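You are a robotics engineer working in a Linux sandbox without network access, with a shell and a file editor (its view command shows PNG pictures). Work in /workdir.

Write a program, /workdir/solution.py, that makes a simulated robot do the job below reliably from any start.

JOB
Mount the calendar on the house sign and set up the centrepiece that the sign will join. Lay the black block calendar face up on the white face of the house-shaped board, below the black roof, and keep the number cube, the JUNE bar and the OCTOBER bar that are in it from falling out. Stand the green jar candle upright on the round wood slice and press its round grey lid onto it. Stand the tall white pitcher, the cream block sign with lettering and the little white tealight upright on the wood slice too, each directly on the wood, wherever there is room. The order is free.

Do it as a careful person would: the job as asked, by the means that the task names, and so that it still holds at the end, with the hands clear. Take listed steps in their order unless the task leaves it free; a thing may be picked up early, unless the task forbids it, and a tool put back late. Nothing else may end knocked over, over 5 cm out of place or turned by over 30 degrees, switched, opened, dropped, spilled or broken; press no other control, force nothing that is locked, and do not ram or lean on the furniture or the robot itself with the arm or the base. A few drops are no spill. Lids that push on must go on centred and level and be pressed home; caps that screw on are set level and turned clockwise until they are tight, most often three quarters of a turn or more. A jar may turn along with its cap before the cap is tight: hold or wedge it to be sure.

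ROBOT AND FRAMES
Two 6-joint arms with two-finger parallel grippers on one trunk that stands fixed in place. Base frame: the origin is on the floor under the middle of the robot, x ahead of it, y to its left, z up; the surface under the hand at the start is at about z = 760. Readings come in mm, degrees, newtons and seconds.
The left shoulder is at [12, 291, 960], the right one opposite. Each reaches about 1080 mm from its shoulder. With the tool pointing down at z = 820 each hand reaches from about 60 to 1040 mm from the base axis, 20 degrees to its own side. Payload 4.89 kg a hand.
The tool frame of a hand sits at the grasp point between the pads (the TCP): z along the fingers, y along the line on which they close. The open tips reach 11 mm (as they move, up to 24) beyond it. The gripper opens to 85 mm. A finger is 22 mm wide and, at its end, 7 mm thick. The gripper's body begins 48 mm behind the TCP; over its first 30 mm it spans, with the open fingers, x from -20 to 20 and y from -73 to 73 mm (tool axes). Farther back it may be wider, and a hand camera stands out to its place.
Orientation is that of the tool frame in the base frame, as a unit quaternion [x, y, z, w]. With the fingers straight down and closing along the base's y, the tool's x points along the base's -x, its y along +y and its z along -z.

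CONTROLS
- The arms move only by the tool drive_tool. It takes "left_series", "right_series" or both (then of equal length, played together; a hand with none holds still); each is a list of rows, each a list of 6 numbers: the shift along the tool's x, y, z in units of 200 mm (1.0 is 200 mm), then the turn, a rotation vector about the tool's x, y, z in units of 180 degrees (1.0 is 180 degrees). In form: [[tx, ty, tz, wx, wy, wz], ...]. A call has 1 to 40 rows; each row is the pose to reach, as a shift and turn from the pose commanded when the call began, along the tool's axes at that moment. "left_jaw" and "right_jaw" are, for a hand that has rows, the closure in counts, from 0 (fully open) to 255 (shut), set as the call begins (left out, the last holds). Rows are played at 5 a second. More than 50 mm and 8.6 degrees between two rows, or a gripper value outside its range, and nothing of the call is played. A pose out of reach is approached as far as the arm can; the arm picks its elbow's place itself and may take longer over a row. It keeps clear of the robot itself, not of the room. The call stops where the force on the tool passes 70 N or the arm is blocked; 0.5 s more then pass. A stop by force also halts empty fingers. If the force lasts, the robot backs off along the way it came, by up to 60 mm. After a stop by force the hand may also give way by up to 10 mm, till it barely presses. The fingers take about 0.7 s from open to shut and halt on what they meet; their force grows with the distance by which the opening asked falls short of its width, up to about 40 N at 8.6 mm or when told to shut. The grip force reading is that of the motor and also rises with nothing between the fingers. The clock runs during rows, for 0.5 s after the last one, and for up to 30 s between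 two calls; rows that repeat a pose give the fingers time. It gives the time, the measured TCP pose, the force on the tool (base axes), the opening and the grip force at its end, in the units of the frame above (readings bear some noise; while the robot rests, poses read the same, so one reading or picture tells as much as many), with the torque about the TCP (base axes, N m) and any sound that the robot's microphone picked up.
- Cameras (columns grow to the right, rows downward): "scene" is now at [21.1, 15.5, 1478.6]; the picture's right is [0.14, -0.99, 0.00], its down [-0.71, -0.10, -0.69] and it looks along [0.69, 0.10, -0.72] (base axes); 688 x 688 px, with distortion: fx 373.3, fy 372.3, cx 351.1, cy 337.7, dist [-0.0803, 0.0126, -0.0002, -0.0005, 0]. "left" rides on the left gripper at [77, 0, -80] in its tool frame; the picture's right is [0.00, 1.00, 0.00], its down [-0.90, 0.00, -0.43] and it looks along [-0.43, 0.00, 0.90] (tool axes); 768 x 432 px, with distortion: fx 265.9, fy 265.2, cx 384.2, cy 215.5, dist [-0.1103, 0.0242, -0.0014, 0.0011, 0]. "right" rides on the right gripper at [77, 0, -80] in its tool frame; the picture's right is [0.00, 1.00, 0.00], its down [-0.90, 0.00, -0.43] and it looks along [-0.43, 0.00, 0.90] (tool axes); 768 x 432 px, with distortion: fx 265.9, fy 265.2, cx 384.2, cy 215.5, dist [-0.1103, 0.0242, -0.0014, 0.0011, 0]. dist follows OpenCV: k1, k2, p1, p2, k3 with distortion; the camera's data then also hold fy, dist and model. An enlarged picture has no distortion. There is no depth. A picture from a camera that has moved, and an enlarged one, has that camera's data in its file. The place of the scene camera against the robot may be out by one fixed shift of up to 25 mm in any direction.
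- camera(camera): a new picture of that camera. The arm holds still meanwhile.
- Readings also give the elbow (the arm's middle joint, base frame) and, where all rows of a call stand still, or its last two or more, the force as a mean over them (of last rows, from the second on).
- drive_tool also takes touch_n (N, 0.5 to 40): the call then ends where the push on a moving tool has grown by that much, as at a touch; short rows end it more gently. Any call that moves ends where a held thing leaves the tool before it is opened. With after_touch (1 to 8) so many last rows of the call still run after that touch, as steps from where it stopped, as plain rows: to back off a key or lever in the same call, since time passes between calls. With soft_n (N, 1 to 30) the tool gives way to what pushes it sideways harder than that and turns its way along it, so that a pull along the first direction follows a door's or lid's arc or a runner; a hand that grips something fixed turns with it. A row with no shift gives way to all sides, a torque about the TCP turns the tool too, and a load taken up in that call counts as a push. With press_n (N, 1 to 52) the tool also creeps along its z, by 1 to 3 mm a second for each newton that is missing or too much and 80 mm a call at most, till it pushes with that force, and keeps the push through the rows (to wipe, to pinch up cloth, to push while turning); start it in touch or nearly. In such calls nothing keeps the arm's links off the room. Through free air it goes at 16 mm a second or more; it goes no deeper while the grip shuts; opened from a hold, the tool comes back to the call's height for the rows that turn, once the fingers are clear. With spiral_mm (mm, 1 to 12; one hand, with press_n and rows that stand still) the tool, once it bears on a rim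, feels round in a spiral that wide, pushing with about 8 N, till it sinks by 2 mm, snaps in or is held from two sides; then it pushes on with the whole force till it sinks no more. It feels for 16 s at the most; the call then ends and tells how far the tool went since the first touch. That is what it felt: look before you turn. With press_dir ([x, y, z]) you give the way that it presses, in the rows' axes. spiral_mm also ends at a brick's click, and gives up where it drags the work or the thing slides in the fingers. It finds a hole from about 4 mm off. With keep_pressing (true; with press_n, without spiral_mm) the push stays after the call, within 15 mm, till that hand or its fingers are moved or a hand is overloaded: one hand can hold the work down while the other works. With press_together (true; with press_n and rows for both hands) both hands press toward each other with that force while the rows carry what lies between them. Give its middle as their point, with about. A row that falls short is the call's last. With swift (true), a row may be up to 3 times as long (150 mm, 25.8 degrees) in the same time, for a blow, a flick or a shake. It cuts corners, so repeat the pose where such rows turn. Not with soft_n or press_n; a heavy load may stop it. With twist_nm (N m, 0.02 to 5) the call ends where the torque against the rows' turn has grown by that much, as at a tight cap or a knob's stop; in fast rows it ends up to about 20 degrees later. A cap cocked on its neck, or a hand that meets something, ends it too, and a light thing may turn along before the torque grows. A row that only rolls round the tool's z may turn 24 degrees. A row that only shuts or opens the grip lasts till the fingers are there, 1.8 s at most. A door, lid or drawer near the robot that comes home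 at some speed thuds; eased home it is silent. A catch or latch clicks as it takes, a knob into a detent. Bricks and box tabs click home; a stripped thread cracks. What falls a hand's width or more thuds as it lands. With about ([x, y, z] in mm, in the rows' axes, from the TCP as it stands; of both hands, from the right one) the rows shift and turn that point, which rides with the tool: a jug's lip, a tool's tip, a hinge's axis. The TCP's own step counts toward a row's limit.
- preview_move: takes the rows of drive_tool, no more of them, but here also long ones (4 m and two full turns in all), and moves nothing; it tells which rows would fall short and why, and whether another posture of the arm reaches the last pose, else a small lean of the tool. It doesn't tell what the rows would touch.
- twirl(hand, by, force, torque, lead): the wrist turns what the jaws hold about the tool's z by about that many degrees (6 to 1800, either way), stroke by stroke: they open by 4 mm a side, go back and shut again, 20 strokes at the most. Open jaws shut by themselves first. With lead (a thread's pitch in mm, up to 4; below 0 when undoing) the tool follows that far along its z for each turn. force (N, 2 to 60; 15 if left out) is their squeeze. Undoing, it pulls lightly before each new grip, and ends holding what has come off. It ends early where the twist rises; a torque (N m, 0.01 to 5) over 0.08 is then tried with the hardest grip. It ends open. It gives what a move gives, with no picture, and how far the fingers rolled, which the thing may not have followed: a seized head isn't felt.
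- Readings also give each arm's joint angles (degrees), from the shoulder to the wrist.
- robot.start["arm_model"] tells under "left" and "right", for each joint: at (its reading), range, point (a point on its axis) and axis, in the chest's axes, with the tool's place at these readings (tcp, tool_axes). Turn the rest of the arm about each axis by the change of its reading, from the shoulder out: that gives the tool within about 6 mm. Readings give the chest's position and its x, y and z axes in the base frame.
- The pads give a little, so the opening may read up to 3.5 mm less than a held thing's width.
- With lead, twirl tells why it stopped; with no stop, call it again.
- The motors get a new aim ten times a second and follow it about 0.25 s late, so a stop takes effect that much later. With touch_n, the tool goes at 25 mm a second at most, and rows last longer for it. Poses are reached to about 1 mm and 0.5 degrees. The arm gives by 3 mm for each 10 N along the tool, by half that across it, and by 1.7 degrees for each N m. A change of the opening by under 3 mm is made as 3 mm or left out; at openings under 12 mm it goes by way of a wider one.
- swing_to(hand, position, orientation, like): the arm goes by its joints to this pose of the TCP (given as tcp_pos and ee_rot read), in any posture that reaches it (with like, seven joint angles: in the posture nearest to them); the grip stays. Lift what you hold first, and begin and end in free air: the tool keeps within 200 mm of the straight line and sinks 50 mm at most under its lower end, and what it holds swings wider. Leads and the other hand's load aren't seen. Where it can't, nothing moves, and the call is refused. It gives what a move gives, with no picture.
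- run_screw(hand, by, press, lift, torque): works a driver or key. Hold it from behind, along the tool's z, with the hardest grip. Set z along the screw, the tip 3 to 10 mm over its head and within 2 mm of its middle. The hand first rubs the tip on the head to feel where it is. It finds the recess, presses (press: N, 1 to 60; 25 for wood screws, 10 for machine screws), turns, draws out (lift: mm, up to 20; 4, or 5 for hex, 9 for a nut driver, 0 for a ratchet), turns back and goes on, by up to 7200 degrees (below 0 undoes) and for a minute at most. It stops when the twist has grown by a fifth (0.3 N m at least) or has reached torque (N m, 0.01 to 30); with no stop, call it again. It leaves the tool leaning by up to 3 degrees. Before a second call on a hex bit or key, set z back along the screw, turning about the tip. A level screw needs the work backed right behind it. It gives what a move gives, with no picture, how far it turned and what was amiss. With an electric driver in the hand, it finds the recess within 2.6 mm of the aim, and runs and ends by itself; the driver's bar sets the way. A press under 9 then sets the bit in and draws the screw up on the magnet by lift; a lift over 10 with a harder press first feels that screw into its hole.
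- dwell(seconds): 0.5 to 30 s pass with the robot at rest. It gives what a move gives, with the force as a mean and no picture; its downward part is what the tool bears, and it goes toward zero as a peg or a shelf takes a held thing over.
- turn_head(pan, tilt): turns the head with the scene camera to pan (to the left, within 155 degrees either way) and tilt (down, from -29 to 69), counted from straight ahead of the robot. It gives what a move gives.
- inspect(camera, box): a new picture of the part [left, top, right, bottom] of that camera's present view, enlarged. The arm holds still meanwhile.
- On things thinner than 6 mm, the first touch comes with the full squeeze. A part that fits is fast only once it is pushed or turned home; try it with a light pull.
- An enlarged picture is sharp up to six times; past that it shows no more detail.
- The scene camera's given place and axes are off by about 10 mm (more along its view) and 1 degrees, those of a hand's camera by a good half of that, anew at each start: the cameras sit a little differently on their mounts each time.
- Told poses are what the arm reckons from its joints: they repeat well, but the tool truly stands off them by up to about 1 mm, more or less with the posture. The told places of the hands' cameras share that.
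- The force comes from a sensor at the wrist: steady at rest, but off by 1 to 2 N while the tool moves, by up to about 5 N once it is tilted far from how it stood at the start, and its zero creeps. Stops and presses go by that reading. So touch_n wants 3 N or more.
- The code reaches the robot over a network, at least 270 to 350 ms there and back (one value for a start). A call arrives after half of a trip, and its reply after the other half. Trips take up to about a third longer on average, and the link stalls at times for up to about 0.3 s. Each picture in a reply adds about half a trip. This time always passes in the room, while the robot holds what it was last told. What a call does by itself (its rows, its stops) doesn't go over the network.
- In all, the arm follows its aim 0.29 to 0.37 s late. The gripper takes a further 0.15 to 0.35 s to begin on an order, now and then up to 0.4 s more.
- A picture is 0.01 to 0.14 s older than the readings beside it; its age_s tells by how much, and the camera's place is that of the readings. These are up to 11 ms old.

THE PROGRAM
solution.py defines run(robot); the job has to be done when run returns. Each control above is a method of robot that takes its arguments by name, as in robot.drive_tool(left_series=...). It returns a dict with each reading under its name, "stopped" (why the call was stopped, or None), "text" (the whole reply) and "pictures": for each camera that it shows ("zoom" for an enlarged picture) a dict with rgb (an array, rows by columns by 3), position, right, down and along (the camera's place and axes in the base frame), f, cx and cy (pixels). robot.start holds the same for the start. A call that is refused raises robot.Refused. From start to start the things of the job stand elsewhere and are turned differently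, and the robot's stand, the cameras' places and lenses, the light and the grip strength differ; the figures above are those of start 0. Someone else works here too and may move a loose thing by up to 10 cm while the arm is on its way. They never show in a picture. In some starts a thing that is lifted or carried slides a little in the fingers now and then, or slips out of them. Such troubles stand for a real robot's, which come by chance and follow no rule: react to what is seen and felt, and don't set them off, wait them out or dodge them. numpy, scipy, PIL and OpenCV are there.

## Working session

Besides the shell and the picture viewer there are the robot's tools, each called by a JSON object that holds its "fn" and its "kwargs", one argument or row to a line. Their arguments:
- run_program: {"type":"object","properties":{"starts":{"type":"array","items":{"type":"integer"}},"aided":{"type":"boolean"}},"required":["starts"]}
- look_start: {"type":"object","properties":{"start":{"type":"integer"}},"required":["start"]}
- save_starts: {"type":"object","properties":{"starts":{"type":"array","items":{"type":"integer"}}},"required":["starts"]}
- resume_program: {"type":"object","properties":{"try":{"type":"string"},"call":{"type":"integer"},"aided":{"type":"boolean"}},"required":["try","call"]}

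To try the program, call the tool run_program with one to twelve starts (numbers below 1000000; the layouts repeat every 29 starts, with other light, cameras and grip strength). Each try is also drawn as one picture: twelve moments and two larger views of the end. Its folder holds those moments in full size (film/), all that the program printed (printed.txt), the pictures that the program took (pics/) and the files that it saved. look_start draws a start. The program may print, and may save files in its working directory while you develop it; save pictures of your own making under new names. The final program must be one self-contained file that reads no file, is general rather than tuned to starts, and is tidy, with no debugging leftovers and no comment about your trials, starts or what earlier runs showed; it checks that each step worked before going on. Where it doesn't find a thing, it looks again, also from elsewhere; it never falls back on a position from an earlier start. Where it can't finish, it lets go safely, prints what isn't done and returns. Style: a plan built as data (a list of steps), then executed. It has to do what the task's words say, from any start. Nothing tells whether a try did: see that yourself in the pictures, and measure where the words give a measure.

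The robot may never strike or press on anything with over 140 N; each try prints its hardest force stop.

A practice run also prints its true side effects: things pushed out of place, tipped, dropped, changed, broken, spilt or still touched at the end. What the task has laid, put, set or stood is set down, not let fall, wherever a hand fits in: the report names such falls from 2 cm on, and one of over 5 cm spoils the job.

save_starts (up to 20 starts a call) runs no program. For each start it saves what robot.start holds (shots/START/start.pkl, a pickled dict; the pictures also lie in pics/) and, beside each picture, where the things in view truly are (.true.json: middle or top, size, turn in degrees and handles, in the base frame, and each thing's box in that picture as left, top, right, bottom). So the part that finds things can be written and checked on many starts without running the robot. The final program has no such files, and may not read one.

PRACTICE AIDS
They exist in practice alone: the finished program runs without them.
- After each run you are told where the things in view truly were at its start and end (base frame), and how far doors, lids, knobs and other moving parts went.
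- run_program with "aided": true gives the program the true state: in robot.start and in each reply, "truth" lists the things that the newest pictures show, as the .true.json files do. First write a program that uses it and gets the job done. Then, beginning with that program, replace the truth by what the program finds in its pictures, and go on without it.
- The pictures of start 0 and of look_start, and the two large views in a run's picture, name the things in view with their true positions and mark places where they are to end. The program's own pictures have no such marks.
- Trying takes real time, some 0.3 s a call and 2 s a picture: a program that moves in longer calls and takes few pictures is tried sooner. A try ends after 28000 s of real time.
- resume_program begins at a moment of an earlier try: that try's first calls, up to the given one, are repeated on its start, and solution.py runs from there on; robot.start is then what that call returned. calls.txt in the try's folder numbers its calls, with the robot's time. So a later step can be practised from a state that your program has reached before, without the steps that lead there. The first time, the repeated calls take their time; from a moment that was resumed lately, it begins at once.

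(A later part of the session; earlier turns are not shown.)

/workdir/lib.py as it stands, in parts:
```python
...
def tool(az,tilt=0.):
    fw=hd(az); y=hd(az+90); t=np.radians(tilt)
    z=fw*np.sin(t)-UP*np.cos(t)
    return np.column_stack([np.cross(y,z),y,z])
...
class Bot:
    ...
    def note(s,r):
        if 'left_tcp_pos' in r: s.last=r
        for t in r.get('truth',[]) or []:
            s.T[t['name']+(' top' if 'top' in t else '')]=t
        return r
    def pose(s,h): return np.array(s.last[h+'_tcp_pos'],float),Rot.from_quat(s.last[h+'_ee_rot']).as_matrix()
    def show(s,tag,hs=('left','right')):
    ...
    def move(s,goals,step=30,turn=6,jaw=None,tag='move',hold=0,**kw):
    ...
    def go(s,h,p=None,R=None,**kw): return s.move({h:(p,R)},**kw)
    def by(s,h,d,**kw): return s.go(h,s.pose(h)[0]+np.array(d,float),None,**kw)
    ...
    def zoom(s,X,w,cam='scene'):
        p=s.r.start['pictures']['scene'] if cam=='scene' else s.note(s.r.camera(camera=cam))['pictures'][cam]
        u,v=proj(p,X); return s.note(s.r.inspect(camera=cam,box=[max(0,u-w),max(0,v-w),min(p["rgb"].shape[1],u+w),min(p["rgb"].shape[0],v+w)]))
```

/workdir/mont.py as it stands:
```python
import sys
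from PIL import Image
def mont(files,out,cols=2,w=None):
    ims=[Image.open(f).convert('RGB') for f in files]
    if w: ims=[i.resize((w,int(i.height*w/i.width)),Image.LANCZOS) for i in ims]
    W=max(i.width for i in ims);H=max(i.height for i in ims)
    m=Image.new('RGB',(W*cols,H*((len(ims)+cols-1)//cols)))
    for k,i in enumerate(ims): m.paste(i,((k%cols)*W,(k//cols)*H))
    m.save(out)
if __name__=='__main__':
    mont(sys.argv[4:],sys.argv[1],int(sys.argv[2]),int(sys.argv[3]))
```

```bash
cd /workdir; python3 mont.py /tmp/a.png 1 0 $(ls runs/010_start0/pics/*zoom.png); grep -n . runs/008_start0/calls.txt | sed -n 28,38p; cat > solution.py <<'E'
import sys; sys.path.insert(0,'/workdir')
from lib import *
def run(robot):
    b=Bot(robot); T=b.T
    def show(*a):
        h=[l for l in b.last['text'].split('\n') if 'heard' in l]
        if h: print('      ',h)
    b.show=show
    robot.start['pictures']=b.note(robot.camera(camera='scene'))['pictures']
    H=('left','right')
    def lid(tag): b.note(robot.camera(camera='scene')); t=T['candle lid']; print(tag,t['centre'],t['tilt'],t['foot_top_z'],T['jar candle']['centre'])
    def mid(): return (b.pose('left')[0]+b.pose('right')[0])/2
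    def both(d,F=18,v=False,**kw):
        sep=b.pose('left')[0]-b.pose('right')[0]
        f=(b.last['left_contact_force'][1]-b.last['right_contact_force'][1])/2
        e=np.array([-sep[0]/2,np.clip((f-F)*0.22,-2.5,3),-sep[2]/2])
        r=b.move({h:(b.pose(h)[0]+np.array(d,float)+s*e,None) for h,s in zip(H,(1,-1))},**kw)
        if v: print(np.round(d,1),'mid',np.round(mid(),1),'F',r['left_contact_force'],r['right_contact_force'],str(r['stopped'])[:60])
    A={'left':(1,tool(-90,10)),'right':(-1,tool(90,10))}
    def at(c,r,z): return {h:(np.array([c[0],c[1]+s*r,z]),R) for h,(s,R) in A.items()}
    for off in ([2,0],[0,3],[-4,0]):
        jar=np.array(T['jar candle']['centre'])
        d=jar-mid()+[*off,0]; d[2]=905-mid()[2]; both(d,step=2,hold=2); lid(f'{off} above')
        for k in range(6):
            both([0,0,-2],step=2,hold=2,v=True)
            if sum(b.last[h+'_contact_force'][2] for h in H)>2: break
        b.move(at(mid(),75,mid()[2]),step=4); lid('laid')
        b.move(at(jar,140,960)); b.move({'left':(b.pose('left')[0]+[0,80,60],None)})
        b.go('right',[jar[0],jar[1],925],tool(90),jaw=0)
        b.go('right',[jar[0],jar[1],890],touch_n=4,step=3); print('touch',b.pose('right')[0])
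        r=b.go('right',press_n=35,hold=10); print('press',b.pose('right')[0],r['right_contact_force'])
        b.by('right',[0,0,40]); lid('pressed')
        c=T['candle lid']['centre']
        b.move(at(c,90,960),jaw=40); b.move(at(c,70,897)); b.move(at(c,59.5,897),step=4)
        for k in range(3): both([0,0,0],hold=2)
        both([0,0,10],step=1,hold=2); lid('pulled')
E
```

```text
28:28 48.3 s camera
29:29 49.9 s drive_tool
30:30 51.9 s drive_tool
31:31 52.2 s camera
32:32 55.1 s drive_tool
33:33 60.1 s drive_tool
34:34 60.4 s camera
35:35 62.1 s drive_tool
36:36 62.4 s camera
37:37 62.9 s inspect
38:38 65.0 s drive_tool
```

View /tmp/a.png

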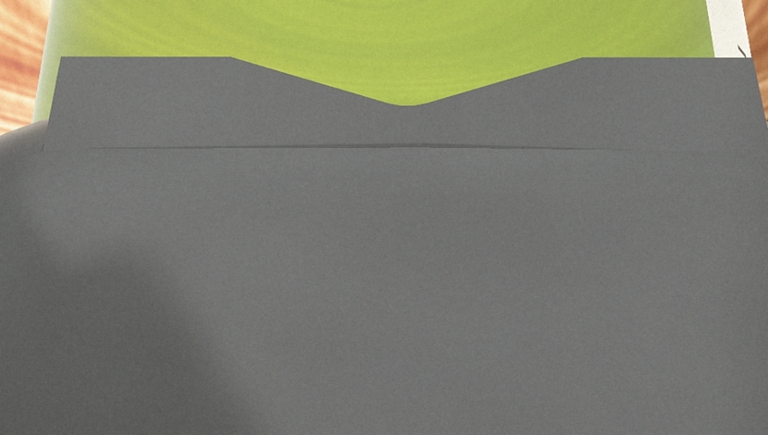

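{"fn": "resume_program", "kwargs": {
  "try": "010_start0",
  "call": 87,
  "aided": true
}}

```text
start 0: the program ran to its end; ended at 256 s after 68 calls; force stops 0; side effects: candle/cap is still touched; picture: runs/011_start0/film.png
truly, at the start (base frame, mm): block calendar middle [954.0, 70.0, 777.0], turned -145.0 degrees; house sign front top [965.0, -137.0, 765.0], turned -102.0 degrees; jar candle middle [650.0, -290.0, 804.0], turned -90.0 degrees; wood slice top [620.0, -30.0, 785.0], turned -90.0 degrees; white pitcher middle [559.0, 436.0, 890.0], turned -20.0 degrees; block sign middle [634.0, -417.0, 797.0], turned 149.0 degrees; tealight middle [739.0, -255.0, 768.0], turned 113.0 degrees; glue gun trigger middle [865.0, -428.0, 776.0], turned to -0.0 degrees (shut 0.0, open 17.0); glue gun middle [863.0, -439.0, 776.0], turned -67.0 degrees; candle lid middle [510.0, -290.0, 767.0], turned -90.0 degrees; loaded glue stick middle [884.0, -312.0, 776.0], slid to 0.0 (shut 0.0, open 126.0); wood slice middle [623.0, -30.0, 772.0], turned -90.0 degrees; glue gun cord middle [785.0, -609.0, 768.0]; wood offcut middle [769.0, 91.0, 764.0], turned -105.0 degrees; drip tile middle [959.0, -502.0, 762.0], turned -67.0 degrees; wood offcut middle [795.0, 143.0, 764.0], turned -50.0 degrees
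truly, at the end (base frame, mm): block calendar middle [954.0, 70.0, 777.0], turned -145.0 degrees; house sign front top [965.0, -137.0, 765.0], turned -102.0 degrees; jar candle middle [622.0, -87.0, 829.0], turned -87.0 degrees; wood slice top [620.0, -30.0, 785.0], turned -90.0 degrees; white pitcher middle [559.0, 436.0, 890.0], turned -20.0 degrees; block sign middle [634.0, -417.0, 797.0], turned 149.0 degrees; tealight middle [739.0, -255.0, 768.0], turned 113.0 degrees; candle lid middle [620.0, -86.0, 887.0], turned -91.0 degrees; wood slice middle [623.0, -30.0, 772.0], turned -90.0 degrees; wood offcut middle [769.0, 91.0, 764.0], turned -105.0 degrees; wood offcut middle [795.0, 143.0, 764.0], turned -50.0 degrees; month bar middle [869.0, -118.0, 765.0], turned 87.0 degrees; loaded glue stick middle [884.0, -312.0, 776.0], slid to 0.0 (shut 0.0, open 126.0); month bar middle [937.0, 98.0, 777.0], turned -148.0 degrees; month bar middle [937.0, 97.0, 768.0], turned -146.0 degrees; blank plaque middle [785.0, 280.0, 766.0], turned -86.0 degrees
truly, parts that move: glue gun trigger turns from 0 (shut) to 17 (open) degrees: -0 at the start, -0 to -0 on the way, -0 at the end; loaded glue stick slides from 0 (shut) to 126 (open) mm: 0 at the start, 0 to 0 on the way, 0 at the end
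[2, 0] above [622.0, -88.0, 885.0] 1 [877.0, 893.0] [620.0, -88.0, 829.0]
[ 0  0 -2] mid [621.7 -88.  903.4] F [-3.4, 18.7, -0.5] [3.0, -18.7, -0.8] None
[ 0  0 -2] mid [622.  -88.4 901.4] F [-3.3, 17.4, -0.3] [3.7, -18.1, -1.1] None
[ 0  0 -2] mid [622.2 -88.4 900.4] F [-4.0, 17.9, 1.7] [2.6, -18.1, 1.9] None
laid [621.0, -88.0, 877.0] 0 [870.0, 884.0] [620.0, -88.0, 829.0]
touch [619.4 -88.5 907.8]
       ['heard: snap']
press [619.9 -88.3 906.5] [-6.9, -4.2, 34.7]
pressed [621.0, -88.0, 876.0] 0 [868.0, 883.0] [621.0, -88.0, 829.0]
       ['heard: pop']
pulled [622.0, -88.0, 884.0] 3 [874.0, 894.0] [621.0, -88.0, 829.0]
[0, 3] above [621.0, -85.0, 883.0] 0 [875.0, 891.0] [621.0, -88.0, 829.0]
[ 0  0 -2] mid [621.  -85.1 902.6] F [-2.1, 17.1, -0.6] [1.7, -18.1, -0.6] None
[ 0  0 -2] mid [621.2 -85.2 901.8] F [-2.7, 16.8, 2.1] [2.3, -18.2, -0.3] None
[ 0  0 -2] mid [621.3 -85.4 901.6] F [-2.9, 17.7, 7.8] [2.2, -18.3, 0.8] None
laid [621.0, -86.0, 879.0] 3 [869.0, 889.0] [621.0, -88.0, 829.0]
touch [620.8 -87.8 910.2]
press [621.3 -88.2 909.2] [-4.6, -4.3, 33.9]
pressed [622.0, -85.0, 879.0] 3 [869.0, 888.0] [622.0, -88.0, 829.0]
pulled [623.0, -84.0, 888.0] 1 [880.0, 896.0] [622.0, -87.0, 829.0]
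[-4, 0] above [618.0, -86.0, 887.0] 3 [877.0, 897.0] [622.0, -87.0, 829.0]
[ 0  0 -2] mid [618.4 -87.  903.4] F [-1.0, 17.4, 0.5] [2.2, -17.6, -1.8] None
[ 0  0 -2] mid [618.4 -87.  901.3] F [-0.9, 17.4, -0.1] [0.8, -17.9, -1.5] None
[ 0  0 -2] mid [618.3 -86.7 899.7] F [-2.0, 18.6, 0.6] [2.0, -19.5, 0.6] None
[ 0  0 -2] mid [618.6 -86.6 899. ] F [-1.9, 18.1, 1.6] [0.6, -18.4, 4.5] None
laid [618.0, -86.0, 879.0] 4 [867.0, 891.0] [622.0, -87.0, 829.0]
touch [622.2 -87.  910. ]
press [623.2 -86.8 909.1] [-4.0, -4.2, 35.5]
pressed [619.0, -86.0, 879.0] 4 [867.0, 891.0] [622.0, -87.0, 829.0]
pulled [620.0, -86.0, 887.0] 3 [876.0, 899.0] [622.0, -87.0, 829.0]
```

```bash
cd /workdir
cat > solution.py <<'E'
import sys; sys.path.insert(0,'/workdir')
from lib import *
def run(robot):
    b=Bot(robot); T=b.T
    def show(*a):
        h=[l for l in b.last['text'].split('\n') if 'heard' in l]
        if h: print('      ',h)
    b.show=show
    H=('left','right'); jar=np.array([619,-89,829.])
    def lid(): b.note(robot.camera(camera='scene')); t=T['candle lid']; print('   ',t['centre'],t['tilt'],t['foot_top_z'],T['jar candle']['centre'])
    b.move({'left':(b.pose('left')[0]+[0,150,120],None),'right':(b.pose('right')[0]+[0,0,60],None)})
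    b.go('right',[619,-89,930],tool(60),jaw=0)
    b.go('right',[619,-89,890],touch_n=4,step=3); print(b.pose('right')[0])
    for f in (5,10,15,20,25,30,35,40,50):
        r=b.go('right',press_n=f,hold=8); print(f,b.pose('right')[0],r['right_contact_force'],list(r.keys())[-4:])
    lid()
    b.by('right',[0,0,60]); lid()
E
```

```text
(no output)
```

{"fn": "resume_program", "kwargs": {
  "try": "008_start0",
  "call": 51,
  "aided": true
}}

```text
start 0: the program ran to its end; ended at 116 s after 15 calls; force stops 0; side effects: none; picture: runs/012_start0/film.png
truly, at the start (base frame, mm): block calendar middle [954.0, 70.0, 777.0], turned -145.0 degrees; house sign front top [965.0, -137.0, 765.0], turned -102.0 degrees; jar candle middle [650.0, -290.0, 804.0], turned -90.0 degrees; wood slice top [620.0, -30.0, 785.0], turned -90.0 degrees; white pitcher middle [559.0, 436.0, 890.0], turned -20.0 degrees; block sign middle [634.0, -417.0, 797.0], turned 149.0 degrees; tealight middle [739.0, -255.0, 768.0], turned 113.0 degrees; glue gun trigger middle [865.0, -428.0, 776.0], turned to -0.0 degrees (shut 0.0, open 17.0); glue gun middle [863.0, -439.0, 776.0], turned -67.0 degrees; candle lid middle [510.0, -290.0, 767.0], turned -90.0 degrees; loaded glue stick middle [884.0, -312.0, 776.0], slid to 0.0 (shut 0.0, open 126.0); wood slice middle [623.0, -30.0, 772.0], turned -90.0 degrees; glue gun cord middle [785.0, -609.0, 768.0]; wood offcut middle [769.0, 91.0, 764.0], turned -105.0 degrees; drip tile middle [959.0, -502.0, 762.0], turned -67.0 degrees; wood offcut middle [795.0, 143.0, 764.0], turned -50.0 degrees
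truly, at the end (base frame, mm): block calendar middle [954.0, 70.0, 777.0], turned -145.0 degrees; house sign front top [965.0, -137.0, 765.0], turned -102.0 degrees; jar candle middle [621.0, -88.0, 829.0], turned -89.0 degrees; wood slice top [620.0, -30.0, 785.0], turned -90.0 degrees; white pitcher middle [559.0, 436.0, 890.0], turned -20.0 degrees; block sign middle [634.0, -417.0, 797.0], turned 149.0 degrees; tealight middle [739.0, -255.0, 768.0], turned 113.0 degrees; candle lid middle [621.0, -88.0, 877.0], turned -88.0 degrees; wood slice middle [623.0, -30.0, 772.0], turned -90.0 degrees; wood offcut middle [769.0, 91.0, 764.0], turned -105.0 degrees; wood offcut middle [795.0, 143.0, 764.0], turned -50.0 degrees; month bar middle [869.0, -118.0, 765.0], turned 87.0 degrees; blank plaque middle [785.0, 280.0, 766.0], turned -86.0 degrees; loaded glue stick middle [884.0, -312.0, 776.0], slid to 0.0 (shut 0.0, open 126.0); month bar middle [937.0, 98.0, 777.0], turned -148.0 degrees; low digit cube middle [939.0, 125.0, 777.0], turned -145.0 degrees
truly, parts that move: glue gun trigger turns from 0 (shut) to 17 (open) degrees: -0 at the start, -0 to -0 on the way, -0 at the end; loaded glue stick slides from 0 (shut) to 126 (open) mm: 0 at the start, 0 to 0 on the way, 0 at the end
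[618.6 -89.5 907.9]
5 [618.7 -89.5 907.9] [-1.2, -1.0, 4.4] ['chest axes', 'head pan, tilt', 'truth', 'pictures']
10 [618.7 -89.5 907.8] [-2.5, -1.7, 10.9] ['chest axes', 'head pan, tilt', 'truth', 'pictures']
15 [618.8 -89.4 907.8] [-3.4, -2.0, 15.2] ['chest axes', 'head pan, tilt', 'truth', 'pictures']
20 [618.9 -89.4 907.8] [-4.9, -2.8, 21.6] ['chest axes', 'head pan, tilt', 'truth', 'pictures']
25 [619.1 -89.3 907.7] [-5.8, -3.1, 25.8] ['chest axes', 'head pan, tilt', 'truth', 'pictures']
30 [619.5 -89.  907.8] [-6.3, -3.6, 30.0] ['chest axes', 'head pan, tilt', 'truth', 'pictures']
35 [619.6 -88.9 907.8] [-5.2, -3.3, 33.9] ['chest axes', 'head pan, tilt', 'truth', 'pictures']
40 [619.8 -88.9 907.8] [-6.0, -3.9, 39.9] ['chest axes', 'head pan, tilt', 'truth', 'pictures']
50 [620.2 -88.9 907.6] [-8.9, -5.0, 50.7] ['chest axes', 'head pan, tilt', 'truth', 'pictures']
    [621.0, -88.0, 877.0] 0 [870.0, 884.0] [621.0, -88.0, 829.0]
    [621.0, -88.0, 877.0] 0 [870.0, 884.0] [621.0, -88.0, 829.0]
```

```bash
cd /workdir; python3 - <<'E'
s=open('lib.py').read()
s=s.replace("        if 'left_tcp_pos' in r: s.last=r\n","        if 'left_tcp_pos' in r: s.last=r\n        for l in r['text'].split('\\n'):\n            if 'heard' in l: print('      ***',r.get('t'),l)\n")
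open('lib.py','w').write(s)
E
cat > solution.py <<'E'
import sys; sys.path.insert(0,'/workdir')
from lib import *
def run(robot):
    b=Bot(robot); T=b.T; b.show=lambda *a:None
    H=('left','right'); jar=np.array([619,-89,829.])
    def mid(): return (b.pose('left')[0]+b.pose('right')[0])/2
    def both(d,F=20,**kw):
        sep=b.pose('left')[0]-b.pose('right')[0]
        f=(b.last['left_contact_force'][1]-b.last['right_contact_force'][1])/2
        e=np.array([-sep[0]/2,np.clip((f-F)*0.17,-1.5,3),-sep[2]/2])
        r=b.move({h:(b.pose(h)[0]+np.array(d,float)+s*e,None) for h,s in zip(H,(1,-1))},**kw)
        print(np.round(d,1),'t',r['t'],'mid',np.round(mid(),1),'F',r['left_contact_force'],r['right_contact_force'],str(r['stopped'])[:60])
    def lid(): b.note(robot.camera(camera='scene')); t=T['candle lid']; print('   ',t['centre'],t['tilt'],t['foot_top_z'],T['jar candle']['centre'])
    for k in range(8):
        both([0,0,-2],step=1,hold=2); lid()
        if sum(b.last[h+'_contact_force'][2] for h in H)>5: break
    b.move({h:(b.pose(h)[0]+np.array([0,s*15,0]),None) for h,s in zip(H,(1,-1))},step=2); lid()
    A={'left':(1,tool(-90,10)),'right':(-1,tool(90,10))}
    def at(c,r,z): return {h:(np.array([c[0],c[1]+s*r,z]),R) for h,(s,R) in A.items()}
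    c=T['candle lid']['centre']
    b.move(at(c,70,897)); b.move(at(c,59.5,897),step=4)
    for k in range(3): both([0,0,0],hold=2)
    for k in range(6): both([0,0,1],hold=2)
    lid()
E
```

```text
(no output)
```

{"fn": "resume_program", "kwargs": {
  "try": "008_start0",
  "call": 37,
  "aided": true
}}

```text
start 0: the program ran to its end; ended at 102 s after 28 calls; force stops 0; side effects: candle/cap is still touched; picture: runs/013_start0/film.png
truly, at the start (base frame, mm): block calendar middle [954.0, 70.0, 777.0], turned -145.0 degrees; house sign front top [965.0, -137.0, 765.0], turned -102.0 degrees; jar candle middle [650.0, -290.0, 804.0], turned -90.0 degrees; wood slice top [620.0, -30.0, 785.0], turned -90.0 degrees; white pitcher middle [559.0, 436.0, 890.0], turned -20.0 degrees; block sign middle [634.0, -417.0, 797.0], turned 149.0 degrees; tealight middle [739.0, -255.0, 768.0], turned 113.0 degrees; glue gun trigger middle [865.0, -428.0, 776.0], turned to -0.0 degrees (shut 0.0, open 17.0); glue gun middle [863.0, -439.0, 776.0], turned -67.0 degrees; candle lid middle [510.0, -290.0, 767.0], turned -90.0 degrees; loaded glue stick middle [884.0, -312.0, 776.0], slid to 0.0 (shut 0.0, open 126.0); wood slice middle [623.0, -30.0, 772.0], turned -90.0 degrees; glue gun cord middle [785.0, -609.0, 768.0]; wood offcut middle [769.0, 91.0, 764.0], turned -105.0 degrees; drip tile middle [959.0, -502.0, 762.0], turned -67.0 degrees; wood offcut middle [795.0, 143.0, 764.0], turned -50.0 degrees
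truly, at the end (base frame, mm): block calendar middle [954.0, 70.0, 777.0], turned -145.0 degrees; house sign front top [965.0, -137.0, 765.0], turned -102.0 degrees; jar candle middle [620.0, -89.0, 829.0], turned -87.0 degrees; wood slice top [620.0, -30.0, 785.0], turned -90.0 degrees; white pitcher middle [559.0, 436.0, 890.0], turned -20.0 degrees; block sign middle [634.0, -417.0, 797.0], turned 149.0 degrees; tealight middle [739.0, -255.0, 768.0], turned 113.0 degrees; candle lid middle [621.0, -89.0, 881.0], turned -89.0 degrees; wood slice middle [623.0, -30.0, 772.0], turned -90.0 degrees; wood offcut middle [769.0, 91.0, 764.0], turned -105.0 degrees; wood offcut middle [795.0, 143.0, 764.0], turned -50.0 degrees; month bar middle [869.0, -118.0, 765.0], turned 87.0 degrees; loaded glue stick middle [884.0, -312.0, 776.0], slid to 0.0 (shut 0.0, open 126.0); month bar middle [937.0, 98.0, 777.0], turned -148.0 degrees; low digit cube middle [939.0, 125.0, 777.0], turned -145.0 degrees; blank plaque middle [785.0, 280.0, 766.0], turned -86.0 degrees
truly, parts that move: glue gun trigger turns from 0 (shut) to 17 (open) degrees: -0 at the start, -0 to -0 on the way, -0 at the end; loaded glue stick slides from 0 (shut) to 126 (open) mm: 0 at the start, 0 to 0 on the way, 0 at the end
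[ 0  0 -2] t 65.0 mid [619.4 -88.4 900.3] F [-2.2, 17.6, -0.4] [1.9, -17.5, -0.9] None
    [619.0, -88.0, 881.0] 0 [874.0, 889.0] [619.0, -89.0, 829.0]
[ 0  0 -2] t 67.5 mid [619.2 -88.9 898.4] F [-2.8, 19.9, -0.8] [2.4, -20.0, -0.4] None
    [619.0, -89.0, 879.0] 1 [871.0, 888.0] [619.0, -89.0, 829.0]
[ 0  0 -2] t 69.9 mid [619.4 -89.1 896. ] F [-2.5, 20.4, -0.2] [1.8, -20.5, -0.5] None
    [620.0, -89.0, 877.0] 0 [869.0, 885.0] [619.0, -89.0, 829.0]
[ 0  0 -2] t 73.3 mid [619.3 -89.  895.3] F [-5.4, 19.4, 2.9] [1.8, -19.9, 1.1] None
    [620.0, -88.0, 877.0] 0 [870.0, 884.0] [619.0, -89.0, 829.0]
[ 0  0 -2] t 75.6 mid [619.4 -88.8 894.2] F [-0.5, 2.0, 0.6] [0.4, -2.2, -0.1] stopped in row 5 (left hand): the held thing left the tool; 
    [619.0, -89.0, 877.0] 0 [870.0, 884.0] [619.0, -89.0, 829.0]
[ 0  0 -2] t 78.3 mid [619.7 -89.  892.8] F [-1.1, 5.2, 1.5] [1.0, -5.5, 2.2] None
    [620.0, -89.0, 877.0] 0 [870.0, 884.0] [619.0, -89.0, 829.0]
[ 0  0 -2] t 81.4 mid [619.8 -89.  890.8] F [-1.4, 9.5, 8.2] [-0.6, -8.1, 2.6] None
    [620.0, -89.0, 877.0] 0 [870.0, 884.0] [619.0, -89.0, 829.0]
      *** 84.4 heard: snap
    [620.0, -89.0, 877.0] 0 [870.0, 884.0] [619.0, -89.0, 829.0]
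[0 0 0] t 89.2 mid [620.5 -88.8 897.4] F [-0.1, 8.5, 2.5] [-1.1, -7.2, -0.2] None
[0 0 0] t 90.8 mid [620.6 -89.  897.5] F [-0.5, 12.0, 3.0] [-1.2, -12.7, 0.8] None
[0 0 0] t 92.4 mid [620.4 -89.  897.6] F [-0.6, 15.4, 5.2] [-0.9, -15.5, -1.4] None
[0 0 1] t 94.0 mid [620.8 -89.1 897.8] F [-0.3, 17.6, 3.6] [-0.2, -17.5, -3.0] None
      *** 95.6 heard: pop
[0 0 1] t 95.6 mid [621. -89. 899.] F [-1.6, 17.9, 1.5] [0.8, -17.8, -0.2] None
[0 0 1] t 97.1 mid [621.  -89.2 899.4] F [-1.6, 17.8, -0.9] [1.1, -17.8, -0.5] None
[0 0 1] t 98.7 mid [621.1 -88.8 900.6] F [-1.6, 18.8, -0.5] [1.7, -19.3, -1.0] None
[0 0 1] t 100.3 mid [621.3 -89.  901.4] F [-2.1, 19.9, -0.3] [1.7, -20.4, -1.3] None
[0 0 1] t 101.9 mid [621.2 -89.2 902.4] F [-2.2, 19.7, -0.7] [2.0, -20.0, -0.7] None
    [621.0, -89.0, 881.0] 1 [873.0, 889.0] [620.0, -89.0, 829.0]
```

```bash
cd /workdir
python3 - <<'E'
import pickle,numpy as np
for s in range(0,29):
    d=pickle.load(open(f'shots/{s}/start.pkl','rb'))
    p=d['pictures']
    print(s,d['left_tcp_pos'],d['right_tcp_pos'],d['left_joint angles'][6],d['head pan, tilt'],p['scene']['f'],p['left']['f'],p['right']['f'],np.round(p['left']['dist'][:2],3),p['left']['rgb'].shape[:2])
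E
python3 - <<'E'
from PIL import Image
ims=[Image.open(f'/workdir/shots/{s}/pics/000_scene.png').crop((60,170,688,470)) for s in (6,8,11,14,17,20,22,25,28)]
m=Image.new('RGB',(628*3,900))
for i,im in enumerate(ims): m.paste(im,((i%3)*628,(i//3)*300))
m.save('/tmp/a.png')
E
```

```text
0 [551.9, 92.0, 1110.7] [683.7, -405.4, 1062.1] 20.5 [8.2, 46.1] 373.3 265.9 265.9 [-0.11   0.024] (432, 768)
1 [635.6, 177.4, 1069.5] [461.8, -317.6, 1152.1] 10.5 [3.5, 52.6] 345.4 265.9 265.9 [-0.11   0.024] (432, 768)
2 [541.4, 146.0, 1125.7] [503.7, -245.9, 1148.8] 15.6 [0.4, 50.3] 316.0 265.9 265.9 [-0.11   0.024] (432, 768)
3 [512.4, 227.3, 1115.0] [600.7, -244.1, 1123.6] 7.3 [3.2, 38.4] 330.4 265.9 265.9 [-0.11   0.024] (432, 768)
4 [560.6, 252.4, 1073.6] [514.3, -222.5, 1107.4] 3.8 [7.5, 41.1] 403.3 265.9 265.9 [-0.11   0.024] (432, 768)
5 [575.5, 232.3, 1057.2] [651.3, -329.7, 1107.1] 5.8 [7.7, 42.6] 392.2 265.9 265.9 [-0.11   0.024] (432, 768)
6 [585.1, 139.4, 1076.5] [497.7, -397.0, 1102.6] 15.0 [-5.0, 40.5] 305.5 265.9 265.9 [-0.11   0.024] (432, 768)
7 [531.9, 177.3, 1134.3] [613.5, -339.3, 1110.2] 12.5 [9.8, 49.8] 311.2 265.9 265.9 [-0.11   0.024] (432, 768)
8 [558.8, 40.8, 1069.4] [496.9, -343.0, 1141.0] 24.9 [-8.0, 43.9] 364.1 265.9 265.9 [-0.11   0.024] (432, 768)
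9 [529.2, 184.2, 1116.2] [557.8, -333.2, 1146.6] 11.9 [4.3, 53.4] 325.5 265.9 265.9 [-0.11   0.024] (432, 768)
10 [586.5, 219.4, 1119.8] [640.9, -354.4, 1115.2] 7.1 [8.1, 36.8] 338.9 265.9 265.9 [-0.11   0.024] (432, 768)
11 [542.4, 140.6, 1107.1] [642.5, -418.9, 1048.3] 16.2 [0.3, 39.1] 411.8 265.9 265.9 [-0.11   0.024] (432, 768)
12 [537.7, 158.1, 1156.0] [600.4, -416.9, 1069.6] 14.5 [-1.1, 51.0] 306.1 265.9 265.9 [-0.11   0.024] (432, 768)
13 [540.6, 149.0, 1143.5] [625.2, -416.6, 1069.3] 15.4 [6.1, 40.0] 355.7 265.9 265.9 [-0.11   0.024] (432, 768)
14 [542.2, 141.4, 1120.4] [649.4, -474.1, 1088.5] 16.0 [-0.9, 52.7] 310.9 265.9 265.9 [-0.11   0.024] (432, 768)
15 [597.9, 197.6, 1096.3] [573.8, -325.0, 1069.7] 9.2 [4.0, 39.4] 381.1 265.9 265.9 [-0.11   0.024] (432, 768)
16 [590.4, 194.3, 1120.5] [566.2, -389.8, 1125.6] 9.6 [6.4, 55.4] 366.2 265.9 265.9 [-0.11   0.024] (432, 768)
17 [550.1, 105.3, 1126.7] [628.3, -493.2, 1112.6] 19.3 [-3.1, 52.7] 322.2 265.9 265.9 [-0.11   0.024] (432, 768)
18 [545.0, 131.1, 1155.4] [564.0, -360.6, 1050.1] 17.0 [-3.7, 48.4] 387.7 265.9 265.9 [-0.11   0.024] (432, 768)
19 [638.2, 201.1, 1077.3] [634.6, -404.1, 1104.6] 8.2 [3.7, 41.6] 410.7 265.9 265.9 [-0.11   0.024] (432, 768)
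20 [466.7, 82.5, 1154.0] [629.0, -487.5, 1129.4] 24.9 [0.3, 52.8] 369.1 265.9 265.9 [-0.11   0.024] (432, 768)
21 [553.8, 84.5, 1109.8] [534.4, -363.3, 1138.0] 21.2 [6.7, 50.6] 403.8 265.9 265.9 [-0.11   0.024] (432, 768)
22 [412.4, 571.2, 1104.8] [643.5, -410.1, 1134.9] -43.7 [7.3, 52.8] 350.2 265.9 265.9 [-0.11   0.024] (432, 768)
23 [538.8, 156.0, 1046.7] [644.3, -292.9, 1053.7] 14.8 [12.7, 38.1] 366.7 265.9 265.9 [-0.11   0.024] (432, 768)
24 [531.8, 177.3, 1076.1] [596.1, -325.5, 1128.4] 12.6 [4.0, 46.9] 366.0 265.9 265.9 [-0.11   0.024] (432, 768)
25 [540.8, 146.9, 1087.8] [603.9, -411.7, 1055.5] 15.6 [4.4, 52.4] 381.3 265.9 265.9 [-0.11   0.024] (432, 768)
26 [613.4, 215.8, 1099.7] [583.8, -394.0, 1152.1] 7.1 [2.0, 42.0] 348.7 265.9 265.9 [-0.11   0.024] (432, 768)
27 [404.1, 590.6, 1064.5] [485.5, -280.0, 1113.8] -46.8 [3.7, 38.1] 309.6 265.9 265.9 [-0.11   0.024] (432, 768)
28 [533.6, 171.0, 1078.2] [676.8, -417.1, 1085.5] 13.2 [5.6, 39.7] 384.6 265.9 265.9 [-0.11   0.024] (432, 768)
```

View /tmp/a.png

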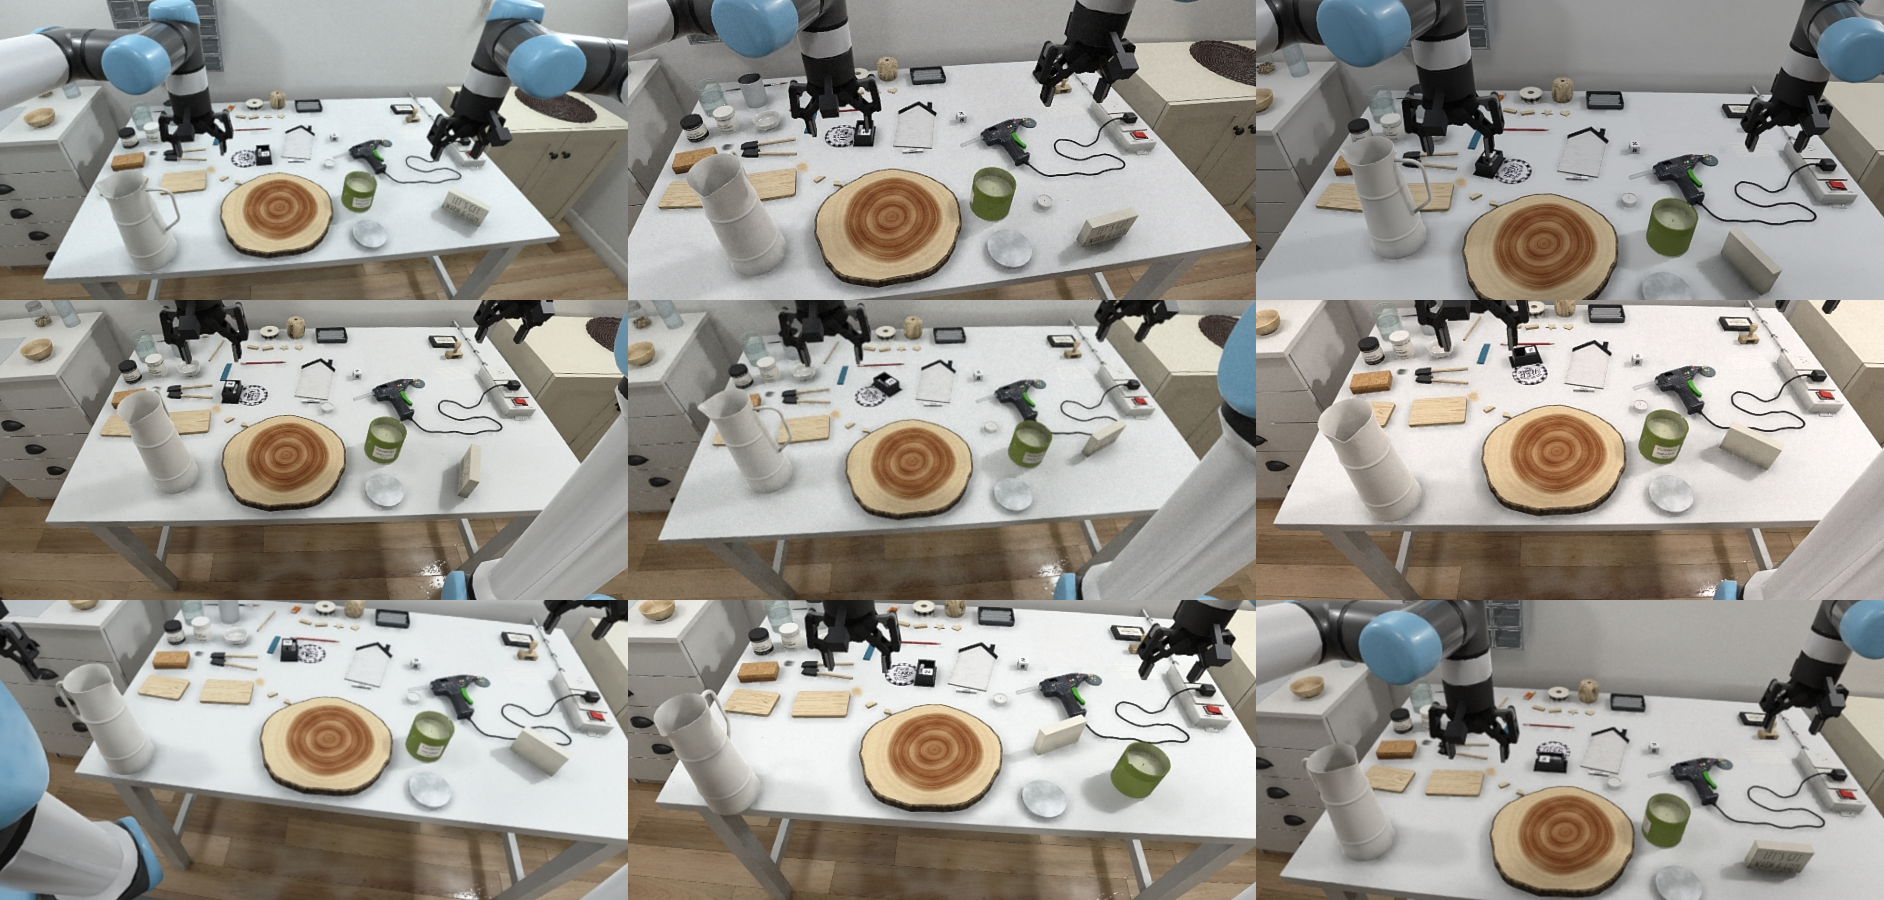

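```bash
cd /workdir; cat > solution.py <<'E'
import sys; sys.path.insert(0,'/workdir')
from lib import *
import pickle
def run(robot):
    b=Bot(robot); T=b.T; b.show=lambda *a:None
    H=('left','right'); out=[]
    def aim(tgt,dist,az,tilt):
        R=tool(az,tilt); a=np.radians(25.5-14); al=R@np.array([-np.sin(a),0,np.cos(a)])
        return np.array(tgt)-al*dist-R@np.array([77,0,-80]),R
    def shot(h,tag,box=(158,0,610,254),full=True):
        if full: r=b.note(robot.camera(camera=h)); out.append((h,tag,r['pictures'][h],b.pose(h)))
        r=b.note(robot.inspect(camera=h,box=list(box))); out.append((h,tag+'z',r['pictures']['zoom'],b.pose(h)))
    b.move({h:(np.r_[b.pose(h)[0][:2],1150],None) for h in H},step=45)
    park={'left':([450,480,1150],tool(0)),'right':([450,-480,1150],tool(0))}
    b.move(park,step=45,turn=8)
    for h,s in zip(H,(1,-1)):
        for az,tilt in ((50,-10),(-25,10),(-25,-30),(-100,-10)):
            b.go(h,*aim([740,s*60,760],440,s*az,tilt),step=45,turn=8); shot(h,'cal')
        for n in (('white pitcher','block calendar') if s>0 else ('house sign front top','jar candle','candle lid','block sign','tealight')):
            t=T[n]; c=np.array(t.get('centre',t.get('top'))); 
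            top=t['foot_top_z'][1] if 'foot_top_z' in t else 765
            c[2]=top
            az=np.degrees(np.arctan2(c[1]-s*420,c[0]-60))
            far=n in('block calendar','house sign front top')
            p,R=aim(c,400 if n=='block calendar' else 330 if far else 260,az,5 if far else -11)
            b.go(h,np.r_[p[:2],max(p[2],b.pose(h)[0][2])] if not far else p,R,step=45,turn=8); b.go(h,p,R); shot(h,n,full=False)
            if n=='block calendar': shot(h,n+'big',box=(309,105,459,190),full=False)
        b.by(h,[-100,0,120]); b.go(h,*park[h],step=45,turn=8)
    pickle.dump((out,T),open('data.pkl','wb'))
    if T['block calendar']['yaw']==-145:
        for az,w in ((80,85),(-10,85)):
            b.go('right',[500,-60,1250],tool(az,0),jaw=w); b.zoom([500,-60,1330],130)
E
```

```text
(no output)
```

{"fn": "run_program", "kwargs": {
  "starts": [0,3,4],
  "aided": true
}}

```text
start 0: the program ran to its end; ended at 82 s after 56 calls; force stops 0; side effects: none; picture: runs/014_start0/film.png
truly, at the start (base frame, mm): block calendar middle [954.0, 70.0, 777.0], turned -145.0 degrees; house sign front top [965.0, -137.0, 765.0], turned -102.0 degrees; jar candle middle [650.0, -290.0, 804.0], turned -90.0 degrees; wood slice top [620.0, -30.0, 785.0], turned -90.0 degrees; white pitcher middle [559.0, 436.0, 890.0], turned -20.0 degrees; block sign middle [634.0, -417.0, 797.0], turned 149.0 degrees; tealight middle [739.0, -255.0, 768.0], turned 113.0 degrees; glue gun trigger middle [865.0, -428.0, 776.0], turned to -0.0 degrees (shut 0.0, open 17.0); glue gun middle [863.0, -439.0, 776.0], turned -67.0 degrees; candle lid middle [510.0, -290.0, 767.0], turned -90.0 degrees; loaded glue stick middle [884.0, -312.0, 776.0],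 slid to 0.0 (shut 0.0, open 126.0); wood slice middle [623.0, -30.0, 772.0], turned -90.0 degrees; glue gun cord middle [785.0, -609.0, 768.0]; wood offcut middle [769.0, 91.0, 764.0], turned -105.0 degrees; drip tile middle [959.0, -502.0, 762.0], turned -67.0 degrees; wood offcut middle [795.0, 143.0, 764.0], turned -50.0 degrees
truly, at the end (base frame, mm): block calendar middle [954.0, 70.0, 777.0], turned -145.0 degrees; house sign front top [965.0, -137.0, 765.0], turned -102.0 degrees; jar candle middle [650.0, -290.0, 804.0], turned -90.0 degrees; wood slice top [620.0, -30.0, 785.0], turned -90.0 degrees; white pitcher middle [559.0, 436.0, 890.0], turned -20.0 degrees; block sign middle [634.0, -417.0, 797.0], turned 149.0 degrees; tealight middle [739.0, -255.0, 768.0], turned 113.0 degrees
truly, parts that move: glue gun trigger turns from 0 (shut) to 17 (open) degrees: -0 at the start, -0 to -0 on the way, -0 at the end; loaded glue stick slides from 0 (shut) to 126 (open) mm: 0 at the start, 0 to 0 on the way, 0 at the end; feed carriage slides from 0 (shut) to 5 (open) mm: -0 at the start, -0 to -0 on the way, -0 at the end; outlet switch turns from -9 (shut) to 9 (open) degrees: 9 at the start, 9 to 9 on the way, 9 at the end

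start 3: the program ran to its end; ended at 74 s after 52 calls; force stops 0; side effects: none; picture: runs/014_start3/film.png
truly, at the start (base frame, mm): block calendar middle [1014.0, 144.0, 777.0], turned -169.0 degrees; house sign front top [965.0, -37.0, 765.0], turned -102.0 degrees; jar candle middle [650.0, -190.0, 804.0], turned -90.0 degrees; wood slice top [620.0, 70.0, 785.0], turned -90.0 degrees; white pitcher middle [609.0, 527.0, 890.0], turned -176.0 degrees; block sign middle [520.0, -485.0, 797.0], turned 17.0 degrees; tealight middle [836.0, -85.0, 768.0], turned -81.0 degrees; candle lid middle [510.0, -190.0, 767.0], turned -90.0 degrees; wood slice middle [623.0, 70.0, 772.0], turned -90.0 degrees; wood offcut middle [769.0, 191.0, 764.0], turned -105.0 degrees; glue gun trigger middle [866.0, -328.0, 776.0], turned to -0.0 degrees (shut 0.0, open 17.0); wood offcut middle [795.0, 243.0, 764.0], turned -50.0 degrees; loaded glue stick middle [884.0, -212.0, 776.0], slid to 0.0 (shut 0.0, open 126.0)
truly, at the end (base frame, mm): block calendar middle [1014.0, 144.0, 777.0], turned -169.0 degrees; house sign front top [965.0, -37.0, 765.0], turned -102.0 degrees; jar candle middle [650.0, -190.0, 804.0], turned -90.0 degrees; wood slice top [620.0, 70.0, 785.0], turned -90.0 degrees; white pitcher middle [609.0, 527.0, 890.0], turned -176.0 degrees; block sign middle [520.0, -485.0, 797.0], turned 17.0 degrees; tealight middle [836.0, -85.0, 768.0], turned -81.0 degrees
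truly, parts that move: glue gun trigger turns from 0 (shut) to 17 (open) degrees: -0 at the start, -0 to -0 on the way, -0 at the end; loaded glue stick slides from 0 (shut) to 126 (open) mm: 0 at the start, 0 to 0 on the way, 0 at the end; feed carriage slides from 0 (shut) to 5 (open) mm: -0 at the start, -0 to -0 on the way, -0 at the end; outlet switch turns from -9 (shut) to 9 (open) degrees: 9 at the start, 9 to 9 on the way, 9 at the end

start 4: the program ran to its end; ended at 78 s after 52 calls; force stops 0; side effects: none; picture: runs/014_start4/film.png
truly, at the start (base frame, mm): block calendar middle [945.0, 148.0, 777.0], turned -134.0 degrees; house sign front top [965.0, -37.0, 765.0], turned -102.0 degrees; jar candle middle [665.0, -210.0, 804.0], turned 159.0 degrees; wood slice top [620.0, 70.0, 785.0], turned -90.0 degrees; white pitcher middle [522.0, 372.0, 890.0], turned -88.0 degrees; block sign middle [534.0, -306.0, 797.0], turned -43.0 degrees; tealight middle [828.0, -18.0, 768.0], turned 168.0 degrees; candle lid middle [510.0, -190.0, 767.0], turned -90.0 degrees; wood slice middle [623.0, 70.0, 772.0], turned -90.0 degrees; wood offcut middle [769.0, 191.0, 764.0], turned -105.0 degrees; wood offcut middle [795.0, 243.0, 764.0], turned -50.0 degrees; blank plaque middle [785.0, 380.0, 766.0], turned -86.0 degrees
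truly, at the end (base frame, mm): block calendar middle [945.0, 148.0, 777.0], turned -134.0 degrees; house sign front top [965.0, -37.0, 765.0], turned -102.0 degrees; jar candle middle [665.0, -210.0, 804.0], turned 159.0 degrees; wood slice top [620.0, 70.0, 785.0], turned -90.0 degrees; white pitcher middle [522.0, 372.0, 890.0], turned -88.0 degrees; block sign middle [534.0, -306.0, 797.0], turned -43.0 degrees; tealight middle [828.0, -18.0, 768.0], turned 168.0 degrees
truly, parts that move: loaded glue stick slides from 0 (shut) to 126 (open) mm: 0 at the start, 0 to 0 on the way, 0 at the end; glue gun trigger turns from 0 (shut) to 17 (open) degrees: -0 at the start, -0 to -0 on the way, -0 at the end; feed carriage slides from 0 (shut) to 5 (open) mm: -0 at the start, -0 to -0 on the way, -0 at the end
```

```bash
cd /workdir
python3 - <<'E'
import pickle,glob
from PIL import Image
out,T=pickle.load(open('runs/014_start4/data.pkl','rb'))
ims=[Image.fromarray(p['rgb']).resize((640,360)) for h,t,p,_ in out if t not in('cal',) and not (t=='calz' and h=='left')]
m=Image.new('RGB',(640*3,360*4))
for i,im in enumerate(ims): m.paste(im,((i%3)*640,(i//3)*360))
m.save('/tmp/a.png')
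E
python3 mont.py /tmp/b.png 2 0 $(ls runs/014_start0/pics/*zoom.png | tail -2); cat $(ls runs/014_start0/pics/*zoom.json | tail -2)
```

```text
{"position": [21.1, 15.5, 1478.6], "right": [0.1432, -0.9897, 0.0], "down": [-0.7131, -0.1032, -0.6934], "along": [0.6862, 0.0993, -0.7206], "f": 876.1, "cx": 30.6, "cy": 841.3, "age_s": 0.038}{"position": [21.1, 15.4, 1478.6], "right": [0.1431, -0.9897, 0.0], "down": [-0.7131, -0.1031, -0.6934], "along": [0.6862, 0.0992, -0.7206], "f": 876.1, "cx": 30.6, "cy": 841.3, "age_s": 0.027}
```

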